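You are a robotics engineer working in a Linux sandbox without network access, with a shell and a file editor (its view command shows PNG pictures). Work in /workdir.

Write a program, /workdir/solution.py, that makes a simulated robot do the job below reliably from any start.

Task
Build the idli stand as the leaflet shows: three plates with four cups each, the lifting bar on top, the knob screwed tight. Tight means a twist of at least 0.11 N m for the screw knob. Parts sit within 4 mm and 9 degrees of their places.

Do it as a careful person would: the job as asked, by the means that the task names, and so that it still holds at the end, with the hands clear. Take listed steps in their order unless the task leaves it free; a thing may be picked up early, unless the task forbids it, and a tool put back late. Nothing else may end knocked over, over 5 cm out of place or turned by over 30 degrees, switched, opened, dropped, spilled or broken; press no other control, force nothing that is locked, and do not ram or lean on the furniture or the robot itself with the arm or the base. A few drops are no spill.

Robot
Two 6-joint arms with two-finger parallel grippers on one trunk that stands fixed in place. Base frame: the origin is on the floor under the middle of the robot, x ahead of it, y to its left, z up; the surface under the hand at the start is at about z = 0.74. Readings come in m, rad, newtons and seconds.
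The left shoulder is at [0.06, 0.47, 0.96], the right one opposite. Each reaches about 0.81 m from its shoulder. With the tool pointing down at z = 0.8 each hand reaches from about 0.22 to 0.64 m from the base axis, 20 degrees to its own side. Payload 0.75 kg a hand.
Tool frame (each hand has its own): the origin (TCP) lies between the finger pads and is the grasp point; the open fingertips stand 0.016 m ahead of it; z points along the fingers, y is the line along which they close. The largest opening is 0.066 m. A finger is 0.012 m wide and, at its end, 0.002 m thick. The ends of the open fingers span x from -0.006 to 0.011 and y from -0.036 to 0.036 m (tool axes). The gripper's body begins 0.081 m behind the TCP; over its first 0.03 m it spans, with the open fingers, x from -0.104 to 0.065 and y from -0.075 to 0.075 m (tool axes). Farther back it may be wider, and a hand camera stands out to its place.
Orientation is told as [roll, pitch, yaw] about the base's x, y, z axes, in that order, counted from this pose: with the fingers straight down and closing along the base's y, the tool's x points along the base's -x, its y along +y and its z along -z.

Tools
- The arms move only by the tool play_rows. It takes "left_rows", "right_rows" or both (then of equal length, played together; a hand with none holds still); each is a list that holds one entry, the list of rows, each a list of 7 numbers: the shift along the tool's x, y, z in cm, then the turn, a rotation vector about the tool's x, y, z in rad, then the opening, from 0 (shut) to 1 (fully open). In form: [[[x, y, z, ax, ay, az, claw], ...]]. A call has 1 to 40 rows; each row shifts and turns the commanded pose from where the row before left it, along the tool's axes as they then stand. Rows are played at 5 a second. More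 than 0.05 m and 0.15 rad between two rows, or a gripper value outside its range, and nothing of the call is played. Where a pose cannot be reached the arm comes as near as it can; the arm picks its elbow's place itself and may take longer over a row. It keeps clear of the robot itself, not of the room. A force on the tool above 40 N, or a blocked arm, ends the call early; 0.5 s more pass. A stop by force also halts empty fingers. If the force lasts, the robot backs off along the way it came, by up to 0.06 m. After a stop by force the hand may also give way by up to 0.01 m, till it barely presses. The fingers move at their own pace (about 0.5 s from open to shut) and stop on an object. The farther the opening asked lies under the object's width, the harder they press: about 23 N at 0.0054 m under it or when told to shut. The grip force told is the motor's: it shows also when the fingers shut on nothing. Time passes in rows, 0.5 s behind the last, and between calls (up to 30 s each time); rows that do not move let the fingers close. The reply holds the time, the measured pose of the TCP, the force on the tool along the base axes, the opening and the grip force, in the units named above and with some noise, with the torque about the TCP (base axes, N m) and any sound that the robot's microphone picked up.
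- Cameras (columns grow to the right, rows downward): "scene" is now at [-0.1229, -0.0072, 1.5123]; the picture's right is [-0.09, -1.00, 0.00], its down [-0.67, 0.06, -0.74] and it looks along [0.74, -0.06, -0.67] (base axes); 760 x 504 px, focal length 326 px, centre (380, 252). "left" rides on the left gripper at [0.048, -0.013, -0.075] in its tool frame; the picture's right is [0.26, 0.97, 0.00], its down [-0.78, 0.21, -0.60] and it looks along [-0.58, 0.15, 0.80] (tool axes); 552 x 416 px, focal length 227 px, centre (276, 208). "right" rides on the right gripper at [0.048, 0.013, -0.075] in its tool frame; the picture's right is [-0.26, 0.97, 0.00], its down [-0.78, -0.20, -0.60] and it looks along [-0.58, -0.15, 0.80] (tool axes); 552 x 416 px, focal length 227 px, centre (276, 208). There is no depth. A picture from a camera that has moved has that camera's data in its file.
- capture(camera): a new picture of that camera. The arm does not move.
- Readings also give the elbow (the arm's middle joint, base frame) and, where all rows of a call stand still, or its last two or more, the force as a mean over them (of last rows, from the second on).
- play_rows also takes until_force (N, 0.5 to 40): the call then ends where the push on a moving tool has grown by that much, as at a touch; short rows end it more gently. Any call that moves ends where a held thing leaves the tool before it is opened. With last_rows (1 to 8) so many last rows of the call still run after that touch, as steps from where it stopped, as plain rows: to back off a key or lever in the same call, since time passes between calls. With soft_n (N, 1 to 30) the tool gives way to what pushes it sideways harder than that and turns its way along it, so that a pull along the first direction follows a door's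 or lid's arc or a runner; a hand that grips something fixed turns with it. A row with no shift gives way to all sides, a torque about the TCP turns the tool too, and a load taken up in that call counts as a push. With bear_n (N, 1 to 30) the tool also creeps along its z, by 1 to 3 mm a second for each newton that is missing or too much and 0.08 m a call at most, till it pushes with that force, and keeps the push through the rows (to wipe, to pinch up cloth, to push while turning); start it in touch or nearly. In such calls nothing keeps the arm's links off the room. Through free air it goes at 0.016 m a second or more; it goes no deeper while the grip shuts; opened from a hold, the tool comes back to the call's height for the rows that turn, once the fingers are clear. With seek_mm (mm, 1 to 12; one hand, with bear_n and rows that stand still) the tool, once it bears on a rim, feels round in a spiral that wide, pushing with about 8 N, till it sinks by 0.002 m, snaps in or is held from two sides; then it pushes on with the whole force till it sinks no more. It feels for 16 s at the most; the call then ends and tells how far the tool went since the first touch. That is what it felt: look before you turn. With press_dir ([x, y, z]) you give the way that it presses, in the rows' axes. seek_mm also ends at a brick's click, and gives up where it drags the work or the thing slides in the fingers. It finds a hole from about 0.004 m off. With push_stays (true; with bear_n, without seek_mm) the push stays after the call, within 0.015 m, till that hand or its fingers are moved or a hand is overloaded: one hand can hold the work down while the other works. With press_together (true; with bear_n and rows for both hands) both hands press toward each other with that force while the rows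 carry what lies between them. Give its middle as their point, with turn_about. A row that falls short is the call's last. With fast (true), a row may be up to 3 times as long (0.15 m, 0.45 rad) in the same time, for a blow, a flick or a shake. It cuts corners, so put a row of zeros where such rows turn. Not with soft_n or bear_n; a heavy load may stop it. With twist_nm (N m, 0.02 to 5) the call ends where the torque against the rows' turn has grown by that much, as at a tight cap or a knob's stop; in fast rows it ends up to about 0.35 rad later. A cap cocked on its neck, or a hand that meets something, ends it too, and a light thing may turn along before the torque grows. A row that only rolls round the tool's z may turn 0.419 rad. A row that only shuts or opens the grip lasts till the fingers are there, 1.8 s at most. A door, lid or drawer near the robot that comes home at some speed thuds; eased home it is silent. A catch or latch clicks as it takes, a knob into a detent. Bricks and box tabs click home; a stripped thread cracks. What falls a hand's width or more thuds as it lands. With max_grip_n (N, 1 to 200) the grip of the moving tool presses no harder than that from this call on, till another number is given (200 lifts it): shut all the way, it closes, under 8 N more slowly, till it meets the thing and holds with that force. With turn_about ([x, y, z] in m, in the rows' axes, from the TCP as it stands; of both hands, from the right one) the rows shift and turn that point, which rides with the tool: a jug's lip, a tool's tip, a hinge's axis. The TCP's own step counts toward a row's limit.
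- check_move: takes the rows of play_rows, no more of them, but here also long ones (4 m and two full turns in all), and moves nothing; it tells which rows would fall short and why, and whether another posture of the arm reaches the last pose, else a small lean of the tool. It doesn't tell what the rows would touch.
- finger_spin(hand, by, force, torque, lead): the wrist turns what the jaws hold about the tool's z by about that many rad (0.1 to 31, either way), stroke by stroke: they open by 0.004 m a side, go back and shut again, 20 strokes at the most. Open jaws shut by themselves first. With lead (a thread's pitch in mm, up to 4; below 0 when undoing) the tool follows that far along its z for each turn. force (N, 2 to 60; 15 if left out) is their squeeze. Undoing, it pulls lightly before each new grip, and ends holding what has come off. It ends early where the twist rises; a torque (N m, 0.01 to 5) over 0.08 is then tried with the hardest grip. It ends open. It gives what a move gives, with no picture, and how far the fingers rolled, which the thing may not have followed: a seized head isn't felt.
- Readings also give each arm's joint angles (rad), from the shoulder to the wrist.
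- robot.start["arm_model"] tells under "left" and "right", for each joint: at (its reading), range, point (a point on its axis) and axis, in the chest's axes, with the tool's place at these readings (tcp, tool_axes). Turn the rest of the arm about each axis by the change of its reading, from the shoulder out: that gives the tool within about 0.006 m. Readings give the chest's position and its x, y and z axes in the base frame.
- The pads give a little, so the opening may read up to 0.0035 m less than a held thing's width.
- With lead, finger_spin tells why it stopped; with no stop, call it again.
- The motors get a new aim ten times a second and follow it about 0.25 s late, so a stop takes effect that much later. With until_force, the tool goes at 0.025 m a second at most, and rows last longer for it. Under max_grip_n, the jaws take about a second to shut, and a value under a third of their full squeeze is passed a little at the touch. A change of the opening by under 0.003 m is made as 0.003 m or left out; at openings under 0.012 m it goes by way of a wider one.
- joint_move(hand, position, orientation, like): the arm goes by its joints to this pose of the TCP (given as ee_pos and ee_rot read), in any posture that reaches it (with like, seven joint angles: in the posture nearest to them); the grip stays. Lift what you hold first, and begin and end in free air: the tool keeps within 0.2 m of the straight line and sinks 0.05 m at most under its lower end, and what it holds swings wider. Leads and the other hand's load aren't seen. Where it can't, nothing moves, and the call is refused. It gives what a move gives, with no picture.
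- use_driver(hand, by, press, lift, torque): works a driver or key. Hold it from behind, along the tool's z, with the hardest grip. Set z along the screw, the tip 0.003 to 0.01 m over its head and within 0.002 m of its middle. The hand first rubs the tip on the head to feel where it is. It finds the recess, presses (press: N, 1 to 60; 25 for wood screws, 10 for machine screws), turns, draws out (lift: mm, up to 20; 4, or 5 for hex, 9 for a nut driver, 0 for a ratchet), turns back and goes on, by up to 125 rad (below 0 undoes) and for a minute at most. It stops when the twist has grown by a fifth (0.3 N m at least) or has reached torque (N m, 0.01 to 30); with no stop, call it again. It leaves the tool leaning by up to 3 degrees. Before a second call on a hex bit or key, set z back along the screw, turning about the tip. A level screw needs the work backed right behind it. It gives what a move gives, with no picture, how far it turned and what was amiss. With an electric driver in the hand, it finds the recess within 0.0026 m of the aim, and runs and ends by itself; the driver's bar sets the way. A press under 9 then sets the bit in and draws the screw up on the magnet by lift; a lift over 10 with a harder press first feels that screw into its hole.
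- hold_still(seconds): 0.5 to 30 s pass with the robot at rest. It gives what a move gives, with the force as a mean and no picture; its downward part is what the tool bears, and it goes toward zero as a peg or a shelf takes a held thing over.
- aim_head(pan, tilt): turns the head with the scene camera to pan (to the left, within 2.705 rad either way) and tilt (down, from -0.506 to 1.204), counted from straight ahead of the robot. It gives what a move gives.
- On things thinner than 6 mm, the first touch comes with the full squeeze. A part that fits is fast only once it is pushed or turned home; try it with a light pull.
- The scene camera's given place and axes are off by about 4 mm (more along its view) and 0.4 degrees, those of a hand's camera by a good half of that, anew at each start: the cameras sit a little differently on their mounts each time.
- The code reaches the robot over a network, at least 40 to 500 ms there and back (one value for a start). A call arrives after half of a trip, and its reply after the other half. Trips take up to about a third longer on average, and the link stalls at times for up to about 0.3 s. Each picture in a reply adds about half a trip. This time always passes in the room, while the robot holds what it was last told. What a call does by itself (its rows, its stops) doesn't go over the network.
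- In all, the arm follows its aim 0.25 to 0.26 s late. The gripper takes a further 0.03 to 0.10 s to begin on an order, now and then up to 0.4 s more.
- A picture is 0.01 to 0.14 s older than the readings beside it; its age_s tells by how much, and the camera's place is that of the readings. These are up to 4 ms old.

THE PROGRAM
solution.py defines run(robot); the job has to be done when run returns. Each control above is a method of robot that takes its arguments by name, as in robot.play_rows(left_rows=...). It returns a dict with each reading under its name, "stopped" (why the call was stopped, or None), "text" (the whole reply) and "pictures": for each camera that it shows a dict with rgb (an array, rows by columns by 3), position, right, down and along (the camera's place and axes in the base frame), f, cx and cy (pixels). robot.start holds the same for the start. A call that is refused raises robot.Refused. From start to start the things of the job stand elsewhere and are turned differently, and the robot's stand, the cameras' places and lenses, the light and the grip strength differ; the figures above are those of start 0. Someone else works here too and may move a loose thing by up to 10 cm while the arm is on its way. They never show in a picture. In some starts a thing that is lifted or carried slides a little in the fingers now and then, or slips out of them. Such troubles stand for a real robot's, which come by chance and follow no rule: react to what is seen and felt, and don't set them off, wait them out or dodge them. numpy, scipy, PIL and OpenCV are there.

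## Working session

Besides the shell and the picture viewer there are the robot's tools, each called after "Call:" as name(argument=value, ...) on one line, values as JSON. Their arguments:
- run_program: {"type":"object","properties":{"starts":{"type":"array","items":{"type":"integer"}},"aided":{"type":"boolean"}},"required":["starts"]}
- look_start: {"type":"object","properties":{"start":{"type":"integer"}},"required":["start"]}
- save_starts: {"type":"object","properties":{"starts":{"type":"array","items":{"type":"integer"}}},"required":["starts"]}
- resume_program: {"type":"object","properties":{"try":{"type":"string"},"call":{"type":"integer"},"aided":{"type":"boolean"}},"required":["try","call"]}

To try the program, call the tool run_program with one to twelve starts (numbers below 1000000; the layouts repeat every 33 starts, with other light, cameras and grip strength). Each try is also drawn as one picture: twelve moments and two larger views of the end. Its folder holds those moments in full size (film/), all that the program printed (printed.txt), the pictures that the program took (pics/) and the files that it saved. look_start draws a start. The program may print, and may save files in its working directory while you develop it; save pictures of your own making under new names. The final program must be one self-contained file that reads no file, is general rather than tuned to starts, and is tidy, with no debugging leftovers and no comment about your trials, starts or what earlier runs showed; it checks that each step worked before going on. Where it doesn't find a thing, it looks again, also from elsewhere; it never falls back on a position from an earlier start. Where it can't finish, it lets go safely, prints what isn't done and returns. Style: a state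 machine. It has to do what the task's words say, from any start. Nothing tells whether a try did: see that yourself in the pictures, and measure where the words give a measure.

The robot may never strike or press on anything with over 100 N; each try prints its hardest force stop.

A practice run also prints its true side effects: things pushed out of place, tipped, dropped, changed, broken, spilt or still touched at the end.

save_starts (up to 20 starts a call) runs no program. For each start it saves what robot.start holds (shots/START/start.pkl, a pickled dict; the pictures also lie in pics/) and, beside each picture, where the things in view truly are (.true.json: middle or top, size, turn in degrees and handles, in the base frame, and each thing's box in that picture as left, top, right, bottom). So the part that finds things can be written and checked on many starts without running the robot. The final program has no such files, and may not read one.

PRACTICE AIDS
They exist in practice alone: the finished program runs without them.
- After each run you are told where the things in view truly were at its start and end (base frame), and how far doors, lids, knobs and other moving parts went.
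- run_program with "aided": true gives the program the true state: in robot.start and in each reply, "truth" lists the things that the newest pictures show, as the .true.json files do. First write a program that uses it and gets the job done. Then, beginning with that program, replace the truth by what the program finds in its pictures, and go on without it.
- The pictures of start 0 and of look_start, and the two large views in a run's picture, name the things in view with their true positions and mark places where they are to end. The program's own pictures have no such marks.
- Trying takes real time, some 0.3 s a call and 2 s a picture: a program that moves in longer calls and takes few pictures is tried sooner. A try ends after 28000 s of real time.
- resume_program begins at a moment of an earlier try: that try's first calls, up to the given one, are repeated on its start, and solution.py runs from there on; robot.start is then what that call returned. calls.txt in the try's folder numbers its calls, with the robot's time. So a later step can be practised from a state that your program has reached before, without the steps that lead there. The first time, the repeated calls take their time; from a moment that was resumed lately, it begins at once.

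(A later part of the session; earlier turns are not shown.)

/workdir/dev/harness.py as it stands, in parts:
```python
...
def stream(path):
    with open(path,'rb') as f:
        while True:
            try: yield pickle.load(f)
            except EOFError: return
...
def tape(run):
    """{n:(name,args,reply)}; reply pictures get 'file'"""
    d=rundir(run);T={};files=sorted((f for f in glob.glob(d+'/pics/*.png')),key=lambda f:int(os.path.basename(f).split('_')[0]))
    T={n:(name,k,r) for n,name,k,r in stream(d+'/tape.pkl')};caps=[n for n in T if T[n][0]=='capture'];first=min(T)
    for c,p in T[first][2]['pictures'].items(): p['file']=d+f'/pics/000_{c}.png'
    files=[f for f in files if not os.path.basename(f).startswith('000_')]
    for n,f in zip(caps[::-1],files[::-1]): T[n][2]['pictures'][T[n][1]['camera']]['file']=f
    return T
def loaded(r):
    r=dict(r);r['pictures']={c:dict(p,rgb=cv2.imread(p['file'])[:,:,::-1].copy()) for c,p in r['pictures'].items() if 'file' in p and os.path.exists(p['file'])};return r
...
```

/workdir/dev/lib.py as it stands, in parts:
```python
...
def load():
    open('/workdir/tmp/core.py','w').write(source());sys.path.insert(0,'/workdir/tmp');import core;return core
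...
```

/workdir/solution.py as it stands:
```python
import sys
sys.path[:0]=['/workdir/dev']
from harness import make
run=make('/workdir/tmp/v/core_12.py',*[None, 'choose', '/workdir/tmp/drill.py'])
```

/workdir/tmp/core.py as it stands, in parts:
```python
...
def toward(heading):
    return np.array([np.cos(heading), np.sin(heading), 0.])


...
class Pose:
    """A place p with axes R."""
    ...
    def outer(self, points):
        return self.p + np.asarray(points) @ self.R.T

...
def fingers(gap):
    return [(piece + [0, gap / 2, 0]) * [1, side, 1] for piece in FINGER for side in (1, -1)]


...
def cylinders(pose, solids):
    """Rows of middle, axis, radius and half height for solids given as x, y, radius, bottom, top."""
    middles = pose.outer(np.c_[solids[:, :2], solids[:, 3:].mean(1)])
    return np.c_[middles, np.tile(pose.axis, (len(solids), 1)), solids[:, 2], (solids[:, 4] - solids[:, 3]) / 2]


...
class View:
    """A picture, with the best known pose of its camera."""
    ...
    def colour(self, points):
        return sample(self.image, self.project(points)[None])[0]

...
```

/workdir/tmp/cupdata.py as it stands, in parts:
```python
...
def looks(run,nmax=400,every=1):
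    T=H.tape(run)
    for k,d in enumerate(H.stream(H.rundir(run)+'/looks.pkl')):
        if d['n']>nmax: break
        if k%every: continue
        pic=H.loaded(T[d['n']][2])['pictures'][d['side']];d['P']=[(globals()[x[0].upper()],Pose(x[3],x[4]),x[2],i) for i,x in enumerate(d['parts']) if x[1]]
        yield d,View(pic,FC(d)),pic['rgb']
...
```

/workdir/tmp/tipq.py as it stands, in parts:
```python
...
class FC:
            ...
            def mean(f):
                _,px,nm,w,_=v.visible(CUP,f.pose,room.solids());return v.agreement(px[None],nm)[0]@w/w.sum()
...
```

```bash
cd /workdir; sed -n 291,560p src/h_job.py; cat dev/harness.py; cat dev/stub.py; cat dev/lib.py
```

```text
        arm.move([arm.pose() + lift_of(part.shape) * UP])
        return self.carry

    def slide(self):
        """Draws the stand over the table to its work spot."""
        arm, plan = self.arm, self.plan
        self.slides += 1
        tool = plan.goals[0] + 0.003 * UP
        arm.move([tool], 0.008, free=False)
        arm.move([tool + (tool.p - arm.pose().p) * [0.7, 0.7, 0]], 0.004, pressing=True)
        pose = arm.pose() @ plan.hold.inverse()
        self.stand.reset(Pose([*pose.p[:2], TABLE], rz(pose.yaw)), spread(4, 4, 0.1, 0.03, 0.03, 4))
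        arm.grip(GRIPS[STAND].narrow)
        arm.move([backed(arm.pose())])
        self.stand.proven = self.stand in self.look()
        for arm in (self.right, self.left):
            for swing in (35, -35):
                self.look_at(arm, self.stand.middle() + 0.02 * UP, 0.18, ((swing, 45), (swing, 35)))
        return self.choose

    def look_at_held(self):
        """Measures how the part lies in the fingers, and all else in the picture; tells which parts were seen."""
        arm = self.arm
        for amount in (1, 4):
            arm.held.loosen(arm.play_in_fingers(amount))
            seen = self.look() if arm.holds() else ()
            if arm.held in seen or arm.holds() and self.plan.tries > 1:
                return seen
        raise Trouble(f'the {arm.held.shape.name} is not held as it was')

    def carry(self):
        """Brings the held part over its goal."""
        arm, plan, seat = self.arm, self.plan, self.plan.seat
        self.look_at_held()
        goals = [seat.carrier().pose() @ goal for goal in seat.goals()] if seat else plan.goals
        rise = seat.rise if seat else lift_of(plan.part.shape)
        options = rated(arm, plan.part, [arm.tool_for(goal) for goal in goals], plan.release, rise, -2 * MM)
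        best = [k for _, _, k in sorted(options, key=lambda item: swing(arm.wrist.q, item[1]) - item[0])[:3]]
        chosen = best[arm.travel(*[arm.tool_for(goals[k] + rise * UP) for k in best])]
        plan.goal = seat.goals()[chosen] if seat else goals[chosen]
        seen = self.look_at_held()
        if not seat:
            return self.set_down
        if not any(part in seen for part in self.room.built()):
            before = self.stand.pose()
            if not self.room.find_stand(self.scene().without_arms()) or np.linalg.norm(self.stand.pose().p - before.p) > 0.006:
                self.stand.proven = False
                raise Trouble('the stand is not where it was')
        return self.lower if seat.shape is CUP else self.thread

    def goal(self, height=0., twist=0):
        """The tool's pose that holds the part at a height over its goal, twisted by some degrees."""
        frame = self.plan.seat.carrier().pose() if self.plan.seat else Pose()
        return self.arm.tool_for(frame @ self.plan.goal @ Pose(R=rz(twist * DEG)) + height * UP)

    def height(self):
        """How high the held part is over its goal."""
        return self.arm.pose().p[2] - self.goal().p[2]

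    def thread(self):
        """Feels the part's bore over the post's tip."""
        arm, seat = self.arm, self.plan.seat
        tip, width = TIP - seat.local.p[2], 1.3 * MM if seat.shape is KNOB else 3 * MM
        for shift in [np.zeros(3)] * 2 + [width * toward(k * 2.4) * (1 + k / 8) for k in range(8)]:
            arm.move([self.goal(tip + 0.006) + shift], 0.005)
            arm.settle(self.goal(tip + 0.005) + shift, 0.8 * MM)
            arm.move([self.goal(max(tip - 0.012, -0.002)) + shift], 0.004, free=False)
            if self.height() < tip - 0.005:
                return self.let_go if seat.shape is KNOB else self.pass_shoulder
            arm.move([self.goal(tip + 0.012)], 0.006, free=False)
            self.look_at_held()
        raise Trouble('the bore does not find the post')

    def pass_shoulder(self):
        """Twists a square bore to and fro till it slips over the post's shoulder."""
        shoulder = SHOULDER - self.plan.seat.local.p[2]
        for twist in (0, 6, -6, -12, 12, 18, -18):
            self.arm.move([self.goal(shoulder - 0.012, twist)], 0.004, pressing=True)
            if self.height() < shoulder - 0.004:
                return self.square_up if self.plan.seat is self.seats[0] else self.lower
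        raise Trouble('the bore does not pass the shoulder of the post')

    def square_up(self):
        """Twists the first plate through the play of its bore both ways, which sets the post square to it."""
        self.arm.move([self.goal(0.015)], 0.007, free=False)
        twists = [self.goal(0.015, twist) for twist in (9.5, -9.5, 0)]
        if self.arm.trace(twists):
            self.arm.move(twists, 0.004, free=False)
        return self.lower

    def lower(self):
        """Lowers the part onto its seat."""
        arm, seat = self.arm, self.plan.seat
        if seat.shape is CUP:
            arm.move([self.goal(0.023)], 0.008)
            arm.settle(self.goal(0.022), 1.6 * MM)
        arm.move([self.goal(-0.001)], 0.007, free=False)
        for depth in (0.005, 0.01):
            if self.height() > 0.003:
                arm.move([self.goal(-depth)], 0.004, pressing=True)
        if self.height() > 0.008:
            raise Trouble(f'the {seat.shape.name} sticks {self.height() / MM:.0f} mm over its seat')
        return self.let_go

    def set_down(self):
        """Lowers the part onto the table, to take it anew."""
        self.arm.move([self.goal(0.001)], 0.007, free=False)
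        return self.let_go

    def let_go(self):
        """Opens the fingers and draws them off the part."""
        self.arm.grip(self.plan.release)
        self.arm.drop()
        self.arm.move([backed(self.arm.pose())], 0.008)
        if self.plan.seat:
            return self.verify
        self.plan.part.proven = False
        self.look()
        return self.choose

    def verify(self):
        """Checks that the part sits right; one that does not is loose again."""
        seat, part = self.plan.seat, self.plan.part
        self.stand.loosen(spread(0.5, 0.5, 0, 0, 0, 0.5) if seat.shape is CUP else spread(2, 2, 0, 0, 0, 2))
        part.reset(seat.carrier().pose() @ self.plan.goal, SNUG + spread(0, 0, 3 * (seat.shape is KNOB), 0, 0, 0), seat.carrier())
        seen = part in self.look() or part in (self.look_at(self.arm, part.middle(), 0.17, SIDEWAYS) or ())
        if not (seen and seat.suits(part)):
            part.reset(part.pose(), LOOSE)
            part.known = seen
            raise Trouble(f'the {part.shape.name} does not sit right')
        if seat is self.seats[0]:
            pose = part.pose()
            self.stand.local = Pose(self.stand.local.p, rz(pose.yaw - self.plan.goal.yaw))
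            part.local = self.stand.pose().inverse() @ pose
        seat.fill(part)
        for other in self.seats:
            if seat.under and other.under is seat.under and other.part in self.gone:
                other.part.proven = False
        return self.choose

    # ------------------------------------------------------------ states: screwing

    def over_knob(self, heading=None):
        """The upright pose of the tool on the post's axis that has the knob between the pads."""
        heading = bearing(-self.arm.pose().R[:, 0]) if heading is None else heading
        return Pose(self.stand.pose().p + (self.room.knob.local.p[2] + 0.028) * UP, tool_axes(heading, 0))

    def look_at_knob(self):
        self.stand.loosen(spread(1.5, 1.5, 0, 0, 0, 4))
        self.room.knob.loosen(spread(0, 0, 0.7, 0, 0, 0))
        self.room.bar.loosen(spread(0, 0, 0, 0, 0, 2))
        if not {self.room.knob, self.room.bar} & self.look():
            self.stand.proven = False
            raise Trouble('the knob is not to be seen on the post')

    def tighten(self):
        """Brings the right hand upright round the knob, and measures where the axis of its roll is."""
        arm = self.use(self.right)
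        arm.opening, heading = 0.05, bearing(self.stand.pose().p - arm.chain.shoulder)
        self.plan = None
        arm.travel(self.over_knob(heading) + (0.025 * UP - 0.04 * toward(heading)))
        self.look_at_knob()
        arm.move([self.over_knob(heading) + 0.003 * UP], 0.006)
        arm.settle(self.over_knob(heading), 1.5 * MM)
        for angle in (0, 1.6, -2.8):
            arm.roll(angle, 0.4)
            self.look_at_knob()
        return self.stroke

    def stroke(self):
        """Turns the knob by most of a turn, with a light grip and a light push, or till it resists."""
        arm, self.strokes = self.arm, self.strokes + 1
        if self.strokes > 25:
            return self.finish
        arm.roll(-STROKE - arm.wrist.q[5], 0.4)
        self.look_at_knob()
        arm.settle(self.over_knob(), 1 * MM)
        arm.grip(0, max_grip_n=12)
        if abs(arm.gap - GRIPS[KNOB].width) > 0.005:
            self.seats[-1].vacate()
            raise Trouble('the knob is not between the fingers')
        arm.move([arm.pose() + -0.003 * UP], 0.004, free=False)
        if arm.roll(2 * STROKE - 0.2, 0.13, twist_nm=0.12):
            return self.pull_tight
        self.drags.append(arm.torque[2])
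        arm.grip(0.046)
        return self.stroke

    def pull_tight(self):
        """Turns on in small steps with the full grip, till the twist is well over what is asked."""
        arm, twists = self.arm, []
        arm.grip(0, max_grip_n=40)
        while len(twists) < 25 and not self.tight:
            arm.roll(0.01, 0.1)
            twists.append(arm.torque[2] - np.median(self.drags))
            self.tight = np.median([0, *twists[-3:]]) > 1.6 * TIGHT
        self.tight = self.tight or np.median(twists[-9:]) > 1.25 * TIGHT
        arm.grip(0.056)
        away = 0.025 * UP + 0.015 * unit((arm.chain.shoulder - arm.pose().p) * [1, 1, 0])
        arm.roll(-arm.wrist.q[5], 0.4)
        arm.move([arm.pose() + away], 0.006, free=False)
        return self.choose

    def inspect(self):
        """Looks at the finished stand; a knob that has jammed short of the bar is not tight."""
        self.stand.loosen(spread(3, 3, 0, 0, 0, 8))
        self.room.knob.loosen(spread(0, 0, 2, 0, 0, 0))
        self.look_at(self.right, self.room.knob.middle(), 0.17, SIDEWAYS)
        self.tight = self.room.knob.local.p[2] < 0.1915
        return self.finish if self.tight else self.tighten

    # ------------------------------------------------------------ states: endings

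    def recover(self):
        """Gets the arm clear after a step has failed.  A part still held gets one more try, or is put aside."""
        arm, plan, part = self.arm, self.plan, self.arm.held
        self.lookouts = None
        if plan:
            plan.part.failed_grips.append(plan.tool)
        if not arm.holds():
            if part:
                arm.drop()
                part.known, self.tours = False, 0
            arm.grip(max(arm.opening, 0.056))
            arm.withdraw()
            self.plan = None
            return self.choose
        plan.tries += 1
        if plan.tries > 3:
            return self.lay_down
        if plan.seat and plan.goal and self.height() < plan.seat.rise:
            arm.move([arm.pose() + (plan.seat.rise - self.height()) * UP], 0.007, free=False)
        elif not arm.in_step:
            arm.withdraw()
        plan.goal = None
        if plan.tries > 1 or not self.stand.proven:
            spots = free_spots(self.room, part, arm.chain.shoulder, 0.42)[:12:3]
            plan.seat, plan.goals = None, laid(part, spots)
        return self.carry

    def lay_down(self):
        """Lowers the held part onto whatever is under it."""
        self.plan.seat = None
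        self.arm.sink()
        return self.let_go

    def finish(self):
        """Lets go, takes the hands away and tells what is not done."""
        undone = sorted({(seat.step, seat.shape.name) for seat in self.seats if not seat.part})
        undone = [f'step {step} ({name})' for step, name in undone] + ['screwing the knob tight'] * (not self.tight)
        print('Not done: ' + ', '.join(undone) if undone else 'The stand is built and the knob is tight.')
        if self.arm.holds():
            self.arm.sink()
        if self.arm.opening == 0:
            self.arm.held = None
            self.arm.grip(0.06)
            self.arm.withdraw()
        self.arm.park()
        return None


def run(robot):
    Job(robot).run()
"""dev harness: logs, tape (without rgb), job snapshots. solution.py stub: from harness import make; run=make(core_module, resume_state)"""
import pickle,time,sys,os,io,glob,traceback,importlib.util,numpy as np,cv2
np.set_printoptions(precision=3,suppress=True,linewidth=200)
def module(path):
    sp=importlib.util.spec_from_file_location('core',path);m=importlib.util.module_from_spec(sp);sys.modules['core']=m;sp.loader.exec_module(m);return m
def strip(r):
    if isinstance(r,str): return r
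    r=dict(r);r['pictures']={c:{k:v for k,v in p.items() if k!='rgb'} for c,p in r.get('pictures',{}).items()};return r
LIMIT=dict(calls=950,secs=4200,troubles=16)
class Rec:
    def __init__(s,robot,n=0): s.n0=n;s.t0=time.time();s._r=robot;s.Refused=robot.Refused;s.start=robot.start;s.n=n;s.clock=0;s.truth=robot.start.get('truth');s.f=open('tape.pkl','wb');pickle.dump((n,'start',{},strip(robot.start)),s.f);s.last=robot.start
    def __getattr__(s,name):
        def call(**k):
            s.n+=1
            if s.n-s.n0>LIMIT['calls'] or time.time()-s.t0>LIMIT['secs']: raise End('watchdog')
            try: r=getattr(s._r,name)(**k)
            except s.Refused as e: pickle.dump((s.n,name,k,str(e)),s.f);s.f.flush();raise
            pickle.dump((s.n,name,k,strip(r)),s.f);s.f.flush();s.truth=r.get('truth') or s.truth;s.clock=r.get('clock',s.clock)
            if name!='capture': s.last=r
            return r
        return call
def stream(path):
    with open(path,'rb') as f:
        while True:
            try: yield pickle.load(f)
            except EOFError: return
def rundir(run): return sorted(glob.glob(f'/workdir/runs/{run}*'),key=len)[0] if not run.startswith('/') else run
def tape(run):
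    """{n:(name,args,reply)}; reply pictures get 'file'"""
    d=rundir(run);T={};files=sorted((f for f in glob.glob(d+'/pics/*.png')),key=lambda f:int(os.path.basename(f).split('_')[0]))
    T={n:(name,k,r) for n,name,k,r in stream(d+'/tape.pkl')};caps=[n for n in T if T[n][0]=='capture'];first=min(T)
    for c,p in T[first][2]['pictures'].items(): p['file']=d+f'/pics/000_{c}.png'
    files=[f for f in files if not os.path.basename(f).startswith('000_')]
    for n,f in zip(caps[::-1],files[::-1]): T[n][2]['pictures'][T[n][1]['camera']]['file']=f
    return T
def loaded(r):
    r=dict(r);r['pictures']={c:dict(p,rgb=cv2.imread(p['file'])[:,:,::-1].copy()) for c,p in r['pictures'].items() if 'file' in p and os.path.exists(p['file'])};return r
class End(BaseException): pass
class Play:
    class Refused(Exception): pass
    def __init__(s,run,n=None,stop=10**9): s.T=tape(run);s.n=min(s.T) if n is None else n;s.start=loaded(s.T[min(s.T)][2]);s.truth=s.start.get('truth');s.clock=0;s.stop=stop;s.last=s.start
    def __getattr__(s,name):
        def call(**k):
            s.n+=1
            if s.n not in s.T or s.T[s.n][0]!=name or s.n>s.stop: raise End(f'{s.n} wanted {name}')
            r=s.T[s.n][2]
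            if isinstance(r,str): raise s.Refused(r)
            s.truth=r.get('truth') or s.truth;s.clock=r.get('clock',s.clock)
            if name!='capture': s.last=r
            return loaded(r)
        return call
def dump(C,job,path):
    class P(pickle.Pickler):
        def persistent_id(s,o):
            if isinstance(o,C.Shape): return o.name
            if o is job.robot: return 'robot'
            if isinstance(o,C.View) or type(o).__name__=='generator': return 'none'
    with open(path,'wb') as f: P(f).dump(job)
def restore(C,robot,path):
    class U(pickle.Unpickler):
        def persistent_load(s,i): return robot if i=='robot' else None if i=='none' else getattr(C,i.upper())
    return U(open(path,'rb')).load()
STATES='begin survey examine search choose fetch slide carry thread lower set_down verify tighten inspect recover finish find_stand square_up stroke pull_tight lay_down let_go pass_shoulder'.split()
def instrument(C,robot,out,save=True):
    def log(*a): print(f'{robot.n:4d} {robot.clock:6.0f}',*a,file=out,flush=True)
    C.log=log;looks=open('looks.pkl','wb') if save else None
    def pid(job,p): return p.shape.name[0].upper()+str(job.room.parts.index(p))
    def wrap(name):
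        old=getattr(C.Job,name)
        def f(s):
            if save and name in('choose','tighten','carry'): dump(C,s,f'state_{robot.n}.pkl')
            t=time.process_time()
            try: r=old(s)
            except Exception as e: log(name,'RAISED',repr(e));raise
            a=s.arm;extra=''
            if name=='choose' and getattr(r,'__name__','')=='fetch':
                p=s.plan;extra=f'{pid(s,p.part)} at {p.part.pose().p} tilt {p.part.pose().tilt/C.DEG:.0f} {p.arm.side} lean {np.degrees(np.arccos(-p.hold.R[2,2])):.0f} worth {p.worth:.1f} seat {s.seats.index(p.seat) if p.seat else None}'
            if name=='verify': d,h,an=s.plan.seat.miss(s.plan.part);extra=f'miss {d*1e3:.1f} {h*1e3:.1f}mm {an/C.DEG:.1f}deg'
            if name in('stroke','pull_tight','inspect'): extra=f'knob z {s.room.knob.local.p[2]*1e3:.1f} stand {s.stand.pose().p} {s.stand.pose().yaw/C.DEG:.1f} tight {s.tight}'
            if name in('fetch','carry','thread','slide'): extra=f'gap {a.gap*1e3:.1f} F {a.force}'
            if name=='slide': extra+=f' stand {s.stand.pose().p} {s.stand.pose().yaw/C.DEG:.1f}'
            log(name,'->',getattr(r,'__name__',None),f'cpu {time.process_time()-t:.1f}',extra);return r
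        f.__name__=name;setattr(C.Job,name,f)
    for n in STATES:
        if hasattr(C.Job,n): wrap(n)
    oldloc=C.View.locate;Q={}
    def locate(v,shape,pose,*a,**k): r=oldloc(v,shape,pose,*a,**k);Q['fit']=(r,pose);return r
    C.View.locate=locate;oldcheck=C.Room.check
    def check(room,view,part,*a,**k):
        Q.pop('fit',None);r=oldcheck(room,view,part,*a,**k)
        if 'fit' in Q: f,p0=Q['fit'];Q.setdefault('all',[]).append((part,r,f.quality,f.share,np.linalg.norm(f.pose.p-p0.p)))
        return r
    C.Room.check=check;oldlook=C.Job.look
    def look(s,*a,**k):
        Q['all']=[];r=oldlook(s,*a,**k)
        log('   look',s.arm.side[0],' '.join(f"{pid(s,p) if ok else pid(s,p).lower()+'?'}:{q*100:.0f}"+(f'/{d*1e3:.1f}' if d>.0012 else '') for p,ok,q,sh,d in Q['all']))
        if save: pickle.dump(dict(n=robot.n,side=s.arm.side,cam=(s.view.pose.p,s.view.pose.R),tool=(s.arm.pose().p,s.arm.pose().R),gap=s.arm.gap,parts=[(p.shape.name,p.known,p in r,p.pose().p,p.pose().R) for p in s.room.parts],truth=robot.truth),looks);looks.flush()
        return r
    C.Job.look=look;oldplay=C.Arm.play
    def play(a,legs,step,free,*x,**k):
        r=oldplay(a,legs,step,free,*x,**k);m=a.pose()-a.wrist.pose(legs[-1][-1]);log('      move',a.side[0],step,'miss',np.round(m[:3]*1e3,1),np.round(m[3:]/C.DEG,1),'F',a.force);return r
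    C.Arm.play=play;oldroll=C.Arm.roll
    def roll(a,angle,step,**k):
        r=oldroll(a,angle,step,**k)
        if a.opening==0: log('      roll',f'{angle:.2f} q5 {a.wrist.q[5]:.3f} T',a.torque,'F',a.force,'gap',a.gap,r and 'STOP')
        return r
    C.Arm.roll=roll
def make(path,resume=None,state='choose',patch=None):
    def run(robot):
        C=module(path);n=int(resume.split('_')[-1][:-4]) if resume else 0
        r=Rec(robot,n);instrument(C,r,open('log.txt','w'))
        if patch: exec(open(patch).read(),dict(C=C,robot=r,np=np))
        job=restore(C,r,resume) if resume else C.Job(r)
        if resume: C.Job.begin=getattr(C.Job,state)
        C.MOST_TROUBLES=job.troubles+LIMIT['troubles']
        try: job.run()
        except End as e: print('END',e)
        dump(C,job,'state_end.pkl');print('seated',sum(bool(s.part) for s in job.seats),'tight',job.tight,'troubles',job.troubles,'real',round(time.time()-r.t0),'cpu',round(time.process_time()))
    return run
def replay(run,n=None,state='choose',stop=10**9,path=None,out=sys.stdout,before=None):
    import lib
    if not path: lib.load()
    C=module(path or '/workdir/tmp/core.py');r=Play(run,n,stop);instrument(C,r,out,False)
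    job=restore(C,r,rundir(run)+f'/state_{n}.pkl') if n else C.Job(r)
    if n: C.Job.begin=getattr(C.Job,state)
    if before: before(C,job)
    try: job.run()
    except End as e: print('end',e)
    return C,job
"""python dev/stub.py [state_file [state [patch]]] : freezes src into tmp/v/core_N.py and writes the dev stub"""
import sys,glob,os;sys.path[:0]=['/workdir/dev'];import lib
lib.load();os.makedirs('/workdir/tmp/v',exist_ok=True);p=f"/workdir/tmp/v/core_{len(glob.glob('/workdir/tmp/v/core_*.py'))}.py";open(p,'w').write(lib.source())
a=[None if x=='-' else x for x in sys.argv[1:]]
if a and a[0]: a[0]=os.path.abspath(a[0])
open('/workdir/solution.py','w').write(f"import sys\nsys.path[:0]=['/workdir/dev']\nfrom harness import make\nrun=make({p!r},*{a!r})\n");print(p)
import glob,sys,types,pickle,numpy as np,cv2
np.set_printoptions(precision=3,suppress=True,linewidth=200)
def source(): return '\n'.join(open(f).read().rstrip('\n')+'\n' for f in sorted(glob.glob('/workdir/src/[a-z]_*.py'))).replace('\n\n\n\n','\n\n\n')
def load():
    open('/workdir/tmp/core.py','w').write(source());sys.path.insert(0,'/workdir/tmp');import core;return core
def overlay(view,items,sc=2,box=None,rgb=None,text=None):
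    """items: list of pixel arrays"""
    im=np.clip(view.image[:,:,::-1] if rgb is None else rgb[:,:,::-1],0,255).astype(np.uint8);im=cv2.resize(im,None,fx=sc,fy=sc,interpolation=cv2.INTER_CUBIC)
    for uv,c in items:
        for p in uv:
            if abs(p).max()<3000: cv2.circle(im,tuple(int(round(x)) for x in (p+.5)*sc-.5),1 if sc>2 else 0,c,-1) if sc>2 else cv2.rectangle(im,tuple(int(round(x)) for x in (p+.5)*sc-1),tuple(int(round(x)) for x in (p+.5)*sc),c,-1)
    if isinstance(box,str):
        uv=np.concatenate([i[0] for i in items]);box=[*np.clip(uv.min(0)-10,0,None),*(uv.max(0)+10)]
    if box is not None: b=[int(x*sc) for x in box];im=im[b[1]:b[3],b[0]:b[2]]
    if view.image.shape[0]==416: im=im[::-1,::-1]
    im=np.ascontiguousarray(im)
    if text: cv2.putText(im,text,(2,12),0,.42,(0,0,0),3);cv2.putText(im,text,(2,12),0,.42,(0,255,255),1)
    return im
def tile(ims,out,W=1700):
    rows=[[]];x=0
    for m in ims:
        if x+m.shape[1]>W and rows[-1]: rows.append([]);x=0
        rows[-1].append(m);x+=m.shape[1]
    W=max(sum(m.shape[1] for m in r) for r in rows);O=np.zeros((sum(max(m.shape[0] for m in r) for r in rows),W,3),np.uint8);y=0
    for r in rows:
        x=0
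        for m in r: O[y:y+m.shape[0],x:x+m.shape[1]]=m;x+=m.shape[1]
        y+=max(m.shape[0] for m in r)
    cv2.imwrite(out,O)
```

```bash
cd /workdir; grep -v "move\|   look" runs/023_start23/log.txt | cut -c1-170 | head -150; cat tmp/drill.py
```

```text
   4      8 begin -> survey cpu 0.0 
  26     77 survey -> choose cpu 25.0 
  26     77 choose -> find_stand cpu 0.0 
  31     88 find_stand -> choose cpu 2.7 
  31     88 choose -> examine cpu 0.0 
  33     93 examine -> choose cpu 0.7 
  33     93 choose -> examine cpu 0.0 
  35     98 examine -> choose cpu 0.4 
  35     98 choose -> fetch cpu 0.6 S0 at [ 0.489 -0.053  0.74 ] tilt 0 right lean 57 worth 3.3 seat None
  40    113 fetch -> slide cpu 0.3 gap 9.7 F [-0.3 -2.7  5.9]
  54    159 slide -> choose cpu 2.6 gap 65.9 F [-4.9  4.4 -1.1] stand [ 0.397 -0.055  0.74 ] 137.4
  54    159 choose -> fetch cpu 0.1 K5 at [0.389 0.148 0.748] tilt 2 left lean 30 worth 3.7 seat 16
  59    173 fetch -> carry cpu 0.4 gap 31.3 F [ 1.6 -0.9 -2.5]
  64    178 DROP []
  66    184 recover -> choose cpu 0.0 
  66    184 choose -> search cpu 0.0 
  68    190 search -> choose cpu 1.8 
  68    190 choose -> fetch cpu 0.2 K5 at [0.404 0.124 0.749] tilt 0 left lean 30 worth 3.7 seat 16
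  70    197 fetch RAISED Trouble('the knob is not where it was')
  72    203 recover -> choose cpu 0.0 
  72    203 choose -> examine cpu 0.0 
  74    208 examine -> choose cpu 0.4 
  74    208 choose -> fetch cpu 0.1 K5 at [0.404 0.124 0.749] tilt 0 left lean 30 worth 3.7 seat 16
  79    223 fetch -> carry cpu 0.4 gap 34.3 F [-0.8  1.1 -2.9]
  85    232 DROP []
  87    237 recover -> choose cpu 0.0 
  87    237 choose -> search cpu 0.0 
  89    241 search -> choose cpu 1.7 
  89    241 choose -> search cpu 0.0 
  91    248 search -> choose cpu 1.1 
  91    248 choose -> search cpu 0.0 
  93    257 search -> choose cpu 1.7 
  93    257 choose -> search cpu 0.0 
  95    264 search -> choose cpu 5.0 
  95    264 choose -> search cpu 0.0 
  97    273 search -> choose cpu 1.6 
  97    273 choose -> search cpu 0.0 
  99    278 search -> choose cpu 1.5 
  99    278 choose -> search cpu 0.0 
 101    283 search -> choose cpu 1.8 
 101    283 choose -> search cpu 0.0 
 103    288 search -> choose cpu 2.1 
 103    288 choose -> search cpu 0.0 
 105    294 search -> choose cpu 1.2 
 105    294 choose -> search cpu 0.0 
 107    299 search -> choose cpu 0.9 
 107    299 choose -> search cpu 0.0 
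 109    304 search -> choose cpu 1.2 
 109    304 choose -> search cpu 0.0 
 111    309 search -> choose cpu 1.2 
 111    309 choose -> search cpu 0.0 
 113    314 search -> choose cpu 1.2 
 113    314 choose -> search cpu 0.0 
 116    324 search -> choose cpu 1.4 
 116    324 choose -> search cpu 0.0 
 118    329 search -> choose cpu 1.7 
 118    329 choose -> search cpu 0.0 
 120    334 search -> choose cpu 1.4 
 120    334 choose -> examine cpu 0.0 
 122    338 examine -> choose cpu 1.7 
 122    338 choose -> search cpu 0.0 
 124    344 search -> choose cpu 1.7 
 124    344 choose -> examine cpu 0.0 
 130    364 examine -> choose cpu 3.4 
 130    364 choose -> search cpu 0.0 
 132    370 search -> choose cpu 1.9 
 132    370 choose -> examine cpu 0.0 
 136    381 examine -> choose cpu 2.7 
 136    381 choose -> search cpu 0.0 
 138    387 search -> choose cpu 1.8 
 138    387 choose -> search cpu 0.0 
 140    393 search -> choose cpu 1.9 
 140    393 choose -> examine cpu 0.0 
 144    403 examine -> choose cpu 3.1 
 144    403 choose -> search cpu 0.0 
 146    411 search -> choose cpu 2.3 
 146    411 choose -> examine cpu 0.0 
 148    416 examine -> choose cpu 0.8 
 148    416 choose -> fetch cpu 1.9 K5 at [ 0.528 -0.386  0.745] tilt 11 right lean 40 worth 0.7 seat None
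 150    425 fetch RAISED Trouble('the knob is not where it was')
 152    430 recover -> choose cpu 0.0 
 152    430 choose -> examine cpu 0.0 
 158    451 examine -> choose cpu 4.6 
 158    451 choose -> search cpu 0.0 
 160    458 search -> choose cpu 2.3 
 160    458 choose -> examine cpu 0.0 
 162    463 examine -> choose cpu 0.7 
 162    463 choose -> fetch cpu 5.9 K5 at [ 0.529 -0.386  0.742] tilt 5 right lean 15 worth 3.0 seat None
 164    474 fetch RAISED Trouble('the knob is not where it was')
 166    480 recover -> choose cpu 0.0 
 166    480 choose -> examine cpu 0.0 
 170    490 examine -> choose cpu 3.5 
 170    490 choose -> search cpu 0.0 
 172    497 search -> choose cpu 2.0 
 172    497 choose -> examine cpu 0.0 
 174    502 examine -> choose cpu 1.2 
 174    502 choose -> fetch cpu 2.5 K5 at [ 0.582 -0.305  0.757] tilt 52 right lean 45 worth -0.3 seat None
 176    509 fetch RAISED Trouble('the knob is not where it was')
 178    516 recover -> choose cpu 0.0 
 178    516 choose -> examine cpu 0.0 
 180    519 examine -> choose cpu 2.8 
 180    519 choose -> search cpu 0.0 
 182    524 search -> choose cpu 2.8 
 182    524 choose -> examine cpu 0.0 
 186    535 examine -> choose cpu 3.6 
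 186    535 choose -> search cpu 0.0 
 188    540 search -> choose cpu 2.9 
 188    540 choose -> examine cpu 0.0 
 192    554 examine -> choose cpu 2.2 
 192    554 choose -> fetch cpu 2.1 K5 at [ 0.583 -0.31   0.762] tilt 54 right lean 40 worth 2.2 seat None
 194    565 fetch RAISED Trouble('the knob is not where it was')
 196    573 recover -> choose cpu 0.0 
 196    573 choose -> examine cpu 0.0 
 198    578 examine -> choose cpu 2.8 
 198    578 choose -> fetch cpu 2.1 K5 at [ 0.571 -0.304  0.759] tilt 39 right lean 40 worth 1.9 seat None
 200    590 fetch RAISED Trouble('the knob is not where it was')
 202    597 recover -> choose cpu 0.0 
 202    597 choose -> search cpu 0.0 
 204    602 search -> choose cpu 2.7 
 204    602 choose -> examine cpu 0.0 
 208    613 examine -> choose cpu 4.3 
 208    613 choose -> search cpu 0.0 
 210    619 search -> choose cpu 2.1 
 210    619 choose -> examine cpu 0.0 
 216    640 examine -> choose cpu 4.5 
 216    640 choose -> search cpu 0.0 
 218    645 search -> choose cpu 2.7 
 218    645 choose -> examine cpu 0.0 
 222    659 examine -> choose cpu 4.4 
 222    659 choose -> search cpu 0.0 
 224    667 search -> choose cpu 6.2 
 224    667 choose -> search cpu 0.0 
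 226    676 search -> choose cpu 1.5 
 226    676 choose -> search cpu 0.0 
 228    681 search -> choose cpu 1.0 
 228    681 choose -> search cpu 0.0 
 230    686 search -> choose cpu 1.3 
 230    686 choose -> search cpu 0.0 
 232    691 search -> choose cpu 1.9 
 232    691 choose -> search cpu 0.0 
 234    696 search -> choose cpu 1.3 
 234    696 choose -> search cpu 0.0 
 236    702 search -> choose cpu 1.2 
 236    702 choose -> search cpu 0.0 
 238    708 search -> choose cpu 1.4 
 238    708 choose -> search cpu 0.0 
 240    712 search -> choose cpu 1.2 
 240    712 choose -> search cpu 0.0 
 242    717 search -> choose cpu 1.1 
 242    717 choose -> search cpu 0.0 
# dev drill: drop parts again and again, see whether they are found and taken up
import harness
ORDER=[C.KNOB]*3+[C.BAR]*3+[C.KNOB]*3+[C.PLATE]*2
S=dict(k=0,n=0,rng=np.random.default_rng(int(abs(robot.start['left_ee_pos'][0])*1e5)))
def due(s):
    if S['k']>=len(ORDER): raise harness.End('drill done')
    sh=ORDER[S['k']];return [[x for x in s.seats if x.shape is sh][0]]
C.Job.due=due
oldcarry=C.Job.carry
def carry(s):
    if not s.plan.seat: return oldcarry(s)
    s.look_at_held();a=s.arm;p=a.held;g=S['rng']
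    print('took',p.shape.name,'after',robot.n-S['n'],'calls')
    spots=C.free_spots(s.room,p,s.left.chain.shoulder,.42);spots=[x for x in spots if x[1]>.1 and x[0]>s.room.front+.05][:25] or spots
    h=g.uniform(.03,.09);goals=[x+h*C.UP for x in C.laid(p,[spots[g.integers(len(spots))]])]
    o=C.rated(a,p,[a.tool_for(x) for x in goals],.05,.008);o.sort(key=lambda t:C.swing(a.wrist.q,t[1])-t[0])
    if o: a.travel(*[a.tool_for(goals[k]) for _,_,k in o[:3]])
    s.look();a.grip(a.gap+.006);a.grip(0);S['k']+=1;S['n']=robot.n
    a.picture();t=[x for x in robot.truth if p.shape.name in x['name']];t.sort(key=lambda x:np.linalg.norm(np.array(x['centre'][:2])-p.pose().p[:2]))
    print('  drop from',p.pose().p.round(2),'->',t and (t[0]['centre'],t[0]['tilt']));C.log('DROP',t[:1]);s.troubles-=1
    raise C.Trouble('')
carry.__name__='carry';C.Job.carry=carry
import builtins
C.print=lambda *a: None if a[0]=='carry: ' else builtins.print(a[0][:70])
```

```bash
cd /workdir; cat dev/show.py; grep "   look" runs/023_start23/log.txt | grep -i "k5" | awk '{printf "%s %s ", $1,$4; for(i=5;i<=NF;i++) if ($i ~ /^[Kk]5/) printf "%s | ", $i}' | cut -c1-1500; python dev/show.py 023_start23 1.5 148 162 174 192
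```

```text
"""python dev/show.py RUN scale n1 n2 ... : overlays of looks -> tmp/a.png (green seen, red not seen)"""
import sys;sys.path[:0]=['/workdir/dev'];from lib import *;load();from core import *;import harness as H
run,sc=sys.argv[1],float(sys.argv[2]);T=H.tape(run);L={d['n']:d for d in H.stream(H.rundir(run)+'/looks.pkl')};ims=[]
class FC:
    def __init__(s,d): s.d=d
    def pose(s): return Pose(*s.d['cam'])
    def blinds(s): return [Pose(*s.d['tool']).outer(p) for p in fingers(s.d['gap'])]
for a in sys.argv[3:]:
    n=int(a.rstrip('r'));d=L[n];pic=H.loaded(T[n][2])['pictures'][d['side']];v=View(pic,FC(d));P=[(globals()[x[0].upper()],Pose(x[3],x[4]),x[2]) for x in d['parts'] if x[1]]
    S=[cylinders(p,s.solids) for s,p,_ in P]
    items=[] if a.endswith('r') else [(v.visible(s,p,np.concatenate([np.zeros((0,8))]+S[:i]+S[i+1:]))[1],(0,255,0) if ok else (0,0,255)) for i,(s,p,ok) in enumerate(P)]
    ims.append(overlay(v,items,sc,None,pic['rgb'],str(n)))
tile(ims,'/workdir/tmp/a.png')
15 l K5:54/2.1 | 37 r K5:54/2.9 | 45 r K5:56 | 56 l K5:69/2.1 | 60 l K5:74 | 61 l K5:75 | 70 l k5?:29 | 74 l K5:64 | 76 l K5:36 | 80 l K5:48/3.0 | 82 l K5:51/1.3 | 122 r k5?:11/6.1 | 126 r k5?:33/5.9 | 128 r K5:30/4.0 | 130 r k5?:39/8.2 | 134 r k5?:27/8.9 | 136 r k5?:35/15.4 | 142 r K5:41/1.7 | 144 r k5?:1/2.7 | 148 r K5:40/4.0 | 150 r k5?:13/2.2 | 154 r K5:37/2.3 | 156 r k5?:22/5.1 | 158 r k5?:10/3.8 | 162 r K5:46/5.3 | 164 r k5?:24/7.6 | 168 r K5:43/1.6 | 170 r k5?:14/4.0 | 174 r k5?:26/8.1 | 176 r k5?:38/5.4 | 180 r k5?:18/1.7 | 184 r K5:39/13.0 | 186 r k5?:4/2.6 | 190 r k5?:22/8.0 | 192 r K5:41/11.8 | 194 r k5?:17/13.5 | 198 r k5?:19/11.8 | 200 r k5?:14/16.5 | 206 r k5?:25/2.9 | 208 r k5?:21/7.4 | 212 r k5?:22/11.5 | 214 r K5:34/2.1 | 216 r k5?:8/9.0 | 220 r k5?:23/11.9 | 222 r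 k5?:14/2.5 | 251 r k5?:17/13.5 | 257 r k5?:25/6.0 | 259 r K5:41/9.4 | 261 r k5?:-3/4.6 | 267 r K5:44/5.1 | 269 r k5?:3/10.9 | 275 r k5?:24/6.9 | 277 r k5?:28/7.3 | 281 r k5?:27/11.9 | 283 r k5?:38/12.8 | 287 r k5?:19/14.5 | 289 r K5:43/2.7 | 295 r k5?:-4/2.6 | 299 r k5?:26/2.3 | 301 r k5?:20/9.7 | 305 r k5?:24/8.4 | 307 r K5:42/12.6 | 309 r k5?:4 | 315 r k5?:28/9.2 | 317 r K5:41/5.9 | 319 r k5?:-1/2.3 | 323 r k5?:23/11.5 | 325 r K5:34/3.6 | 327 r k5?:-3/1.9 | 331 r k5?:32/5.8 | 333 r k5?:19/3.2 | 362 r k5?:11/22.7 | 366 r k5?:17/15.8 | 368 r k5?:26/3.0 | 372 r k5?:32/14.7 | 374 r k5?:9/2.8 | 380 r k5?:28/9.5 | 382 r k5?:29/6.1 | 386 r K5:41/3.5 | 388 r k5?:22/4.6 | 392 r K5:40/2.2 | 394 r k5?:16/1.
```

View /workdir/tmp/a.png

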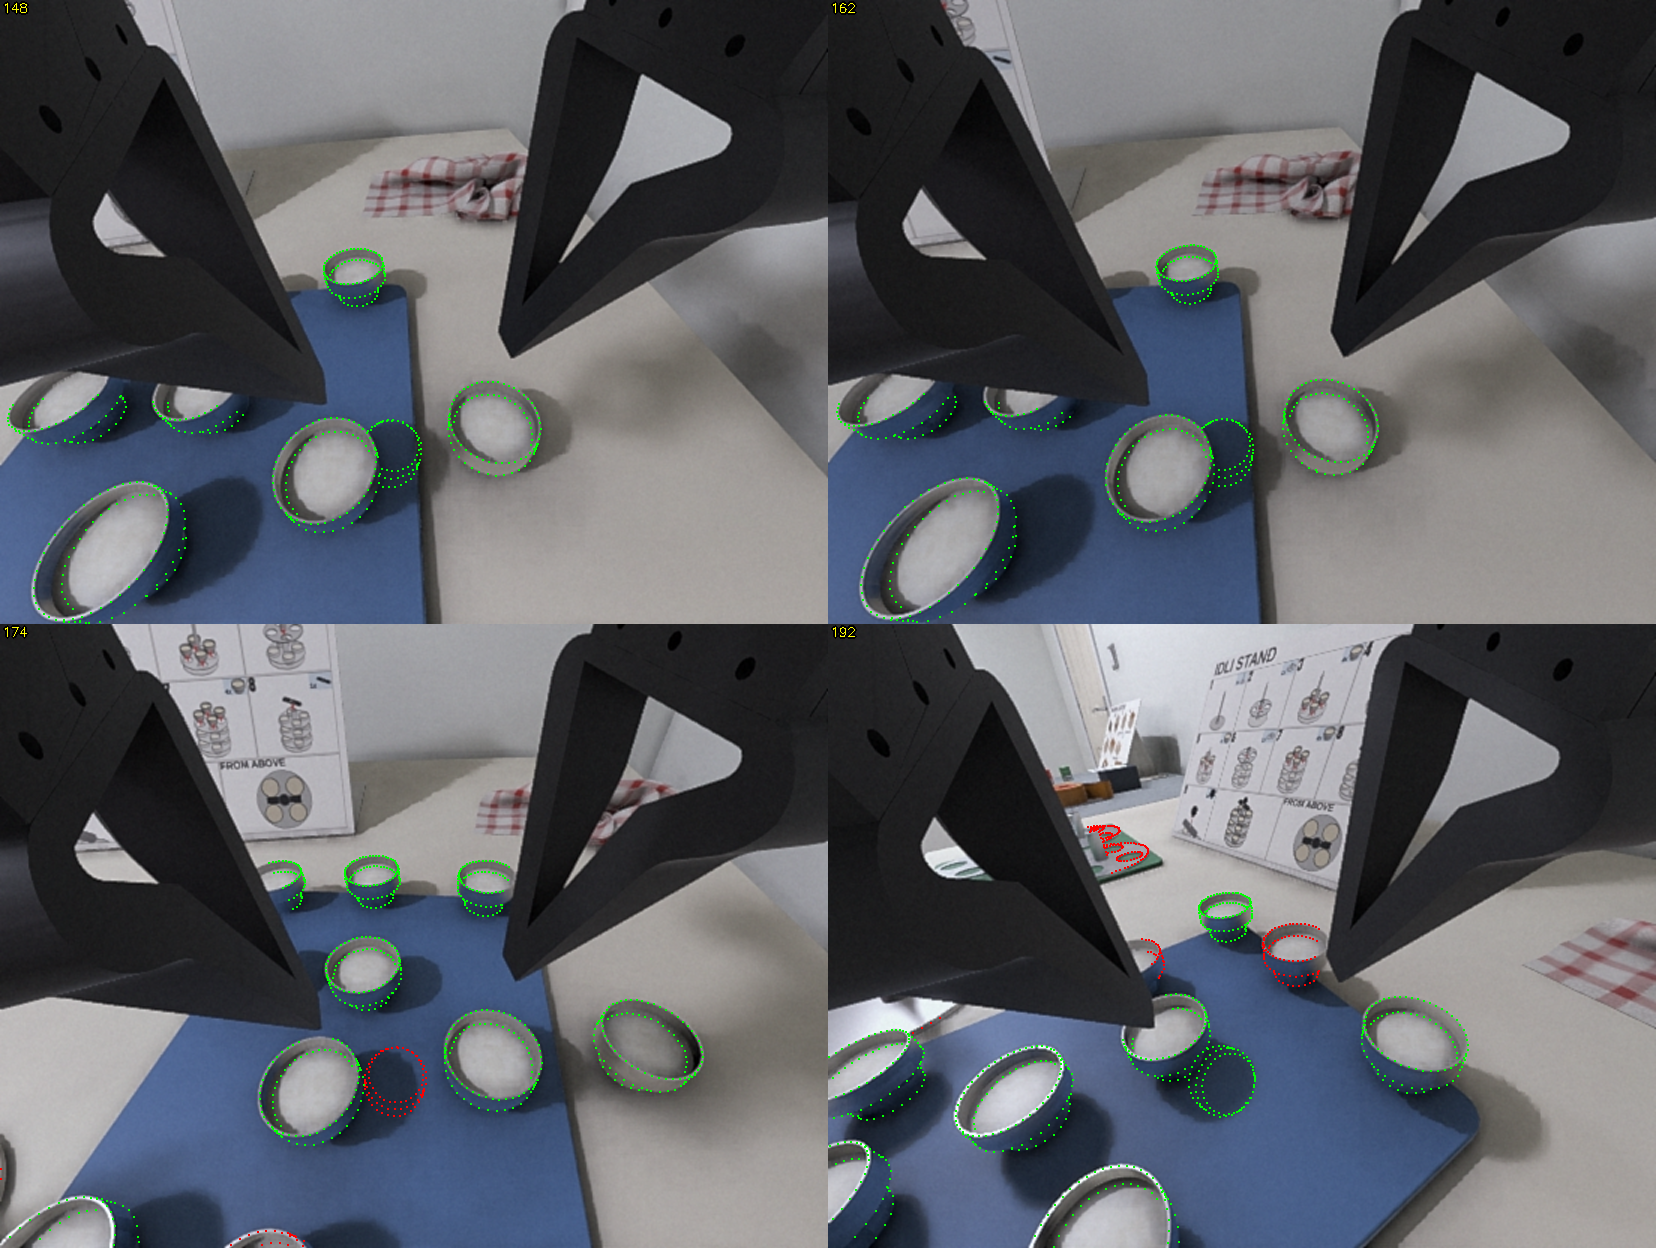

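```bash
cd /workdir; cat > tmp/tone.py <<'E'
import sys,glob;sys.path[:0]=['/workdir/dev'];from lib import *;load();from core import *;import harness as H
class FC:
    def __init__(s,d): s.d=d
    def pose(s): return Pose(*s.d['cam'])
    def blinds(s): return [Pose(*s.d['tool']).outer(p) for p in fingers(s.d['gap'])]
for run in sys.argv[1:]:
  for d0 in sorted(glob.glob('/workdir/runs/'+run+'*')):
    T=H.tape(d0);R={'knob':[],'bar':[]};ghost='023_start23' in d0
    L=list(H.stream(d0+'/looks.pkl'));cnt=0
    for d in L:
        xs=[x for x in d['parts'] if x[1] and x[2] and x[0] in R and x[3][2]<.8]
        if ghost: xs=[x for x in xs if x[0]=='knob' and d['n']>120]
        if not xs: continue
        cnt+=1
        if cnt>30: break
        try: pic=H.loaded(T[d['n']][2])['pictures'][d['side']]
        except Exception: continue
        v=View(pic,FC(d))
        for x in xs:
            shape=globals()[x[0].upper()];pose=Pose(x[3],x[4])
            around=[0.4*shape.radius*toward(k*np.pi/2)+0.7*shape.height*UP for k in range(4) if shape is not BAR]
            pts=np.r_[cylinders(pose,shape.solids)[:,:3],pose.outer(np.reshape(around,(-1,3)))]
            c=v.colour(pts);R[x[0]].append([np.median(c.max(1)),np.median(np.ptp(c,axis=1)),np.median(np.ptp(c,axis=1)/(c.max(1)+20))])
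    print(d0[-11:],*[f"{k} n{len(a)} max {np.min(a,0)[0]:.0f}-{np.max(a,0)[0]:.0f} ptp {np.min(a,0)[1]:.0f}-{np.max(a,0)[1]:.0f} rel {np.min(a,0)[2]:.2f}-{np.max(a,0)[2]:.2f} |" for k,a in R.items() if a])
E
python tmp/tone.py 023_start23 021 020
```

```text
023_start23 knob n26 max 46-82 ptp 21-35 rel 0.33-0.35 |
021_start11 knob n15 max 24-104 ptp 1-7 rel 0.03-0.08 | bar n22 max 0-174 ptp 0-6 rel 0.00-0.07 |
021_start12 knob n12 max 0-179 ptp 0-26 rel 0.00-0.18 | bar n21 max 0-200 ptp 0-21 rel 0.00-0.18 |
021_start15 knob n14 max 0-78 ptp 0-5 rel 0.00-0.05 | bar n20 max 0-81 ptp 0-4 rel 0.00-0.06 |
021_start16 knob n6 max 45-63 ptp 8-9 rel 0.11-0.13 | bar n13 max 4-153 ptp 1-24 rel 0.05-0.14 |
021_start18 knob n7 max 0-54 ptp 0-4 rel 0.00-0.05 | bar n20 max 0-76 ptp 0-4 rel 0.00-0.05 |
021_start19 knob n13 max 28-66 ptp 7-20 rel 0.13-0.22 | bar n20 max 0-99 ptp 0-20 rel 0.00-0.22 |
/021_start2 knob n22 max 0-74 ptp 0-6 rel 0.00-0.08 | bar n8 max 26-112 ptp 2-10 rel 0.04-0.10 |
021_start21 knob n12 max 28-61 ptp 2-4 rel 0.03-0.05 | bar n16 max 0-92 ptp 0-5 rel 0.00-0.05 |
021_start22 knob n4 max 37-77 ptp 9-11 rel 0.10-0.14 | bar n11 max 20-167 ptp 3-28 rel 0.06-0.17 |
021_start26 knob n10 max 0-56 ptp 0-8 rel 0.00-0.12 | bar n23 max 0-82 ptp 0-10 rel 0.00-0.12 |
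021_start27 knob n12 max 27-257 ptp 1-10 rel 0.00-0.13 | bar n21 max 0-75 ptp 0-12 rel 0.00-0.13 |
/021_start8 knob n13 max 23-116 ptp 3-12 rel 0.04-0.10 | bar n27 max 0-89 ptp 0-8 rel 0.00-0.09 |
020_start10 knob n12 max 0-68 ptp 0-4 rel 0.00-0.06 | bar n3 max 34-140 ptp 5-10 rel 0.05-0.08 |
020_start13 knob n8 max 23-55 ptp 3-6 rel 0.05-0.09 | bar n16 max 0-96 ptp 0-10 rel 0.00-0.09 |
020_start14 knob n9 max 0-61 ptp 0-7 rel 0.00-0.11 | bar n15 max 0-58 ptp 0-8 rel 0.00-0.12 |
020_start17 knob n5 max 29-63 ptp 7-11 rel 0.10-0.15 | bar n24 max 0-73 ptp 0-13 rel 0.00-0.19 |
/020_start2 knob n12 max 0-66 ptp 0-7 rel 0.00-0.08 | bar n6 max 28-49 ptp 2-6 rel 0.04-0.08 |
020_start20 knob n14 max 22-85 ptp 5-13 rel 0.11-0.17 | bar n23 max 0-88 ptp 0-19 rel 0.00-0.21 |
020_start25 knob n5 max 0-75 ptp 0-4 rel 0.00-0.05 | bar n15 max 0-77 ptp 0-4 rel 0.00-0.05 |
020_start31 knob n8 max 0-59 ptp 0-5 rel 0.00-0.07 | bar n6 max 0-106 ptp 0-11 rel 0.00-0.09 |
```

```bash
cd /workdir; python - <<'E'
s=open('tmp/tone.py').read()
s=s.replace("c=v.colour(pts);","pale=v.image[(v.image.min(2)>110)&(np.ptp(v.image,axis=2)<.3*v.image.max(2))];w=np.median(pale,axis=0);c=v.colour(pts)*w.mean()/w;")
s=s.replace("R={'knob':[],'bar':[]}","R={'knob':[],'bar':[],'mat':[]}")
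s=s.replace("        for x in xs:\n","        for x in xs[:1]:\n            pale=v.image[(v.image.min(2)>110)&(np.ptp(v.image,axis=2)<.3*v.image.max(2))];w=np.median(pale,axis=0);im=v.image*w.mean()/w;rel=np.ptp(im,axis=2)/(im.max(2)+20);m=cv2.erode(np.uint8((rel>.15)&(v.free>0)&(im.max(2)<90)&(im.argmax(2)>0)),np.ones((9,9)))>0\n            if m.sum()>300: R['mat'].append([np.median(im[m].max(1)),0,np.percentile(rel[m],10)])\n        for x in xs:\n")
s=s.replace("max {np.min(a,0)[0]:.0f}-{np.max(a,0)[0]:.0f} ptp {np.min(a,0)[1]:.0f}-{np.max(a,0)[1]:.0f} ","")
open('tmp/tone2.py','w').write(s)
E
python tmp/tone2.py 023_start23 021 020
```

```text
023_start23 knob n26 rel 0.33-0.36 | mat n26 rel 0.30-0.33 |
021_start11 knob n15 rel 0.02-0.06 | bar n22 rel 0.00-0.04 | mat n20 rel 0.19-0.24 |
021_start12 knob n12 rel 0.00-0.24 | bar n21 rel 0.00-0.23 | mat n11 rel 0.19-0.23 |
021_start15 knob n14 rel 0.00-0.08 | bar n20 rel 0.00-0.06 | mat n15 rel 0.19-0.34 |
021_start16 knob n6 rel 0.02-0.16 | bar n13 rel 0.00-0.20 | mat n11 rel 0.18-0.25 |
021_start18 knob n7 rel 0.00-0.07 | bar n20 rel 0.00-0.06 | mat n7 rel 0.23-0.34 |
021_start19 knob n13 rel 0.03-0.06 | bar n20 rel 0.00-0.05 | mat n12 rel 0.17-0.30 |
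/021_start2 knob n22 rel 0.00-0.24 | bar n8 rel 0.01-0.21 | mat n11 rel 0.16-0.23 |
021_start21 knob n12 rel 0.01-0.06 | bar n16 rel 0.00-0.05 | mat n12 rel 0.19-0.32 |
021_start22 knob n4 rel 0.04-0.06 | bar n11 rel 0.02-0.06 | mat n8 rel 0.19-0.22 |
021_start26 knob n10 rel 0.00-0.06 | bar n23 rel 0.00-0.15 | mat n8 rel 0.19-0.31 |
021_start27 knob n12 rel 0.03-0.16 | bar n21 rel 0.00-0.06 | mat n11 rel 0.19-0.31 |
/021_start8 knob n13 rel 0.03-0.15 | bar n27 rel 0.00-0.07 | mat n15 rel 0.18-0.32 |
020_start10 knob n12 rel 0.00-0.12 | bar n3 rel 0.09-0.21 | mat n7 rel 0.18-0.25 |
020_start13 knob n8 rel 0.02-0.09 | bar n16 rel 0.00-0.07 | mat n12 rel 0.17-0.36 |
020_start14 knob n9 rel 0.00-0.14 | bar n15 rel 0.00-0.06 | mat n13 rel 0.18-0.24 |
020_start17 knob n5 rel 0.04-0.11 | bar n24 rel 0.00-0.07 | mat n23 rel 0.17-0.33 |
/020_start2 knob n12 rel 0.00-0.25 | bar n6 rel 0.02-0.24 | mat n11 rel 0.21-0.23 |
020_start20 knob n14 rel 0.02-0.09 | bar n23 rel 0.00-0.06 | mat n16 rel 0.20-0.30 |
020_start25 knob n5 rel 0.00-0.07 | bar n15 rel 0.00-0.14 | mat n9 rel 0.19-0.33 |
020_start31 knob n8 rel 0.00-0.16 | bar n6 rel 0.00-0.17 | mat n6 rel 0.20-0.26 |
```

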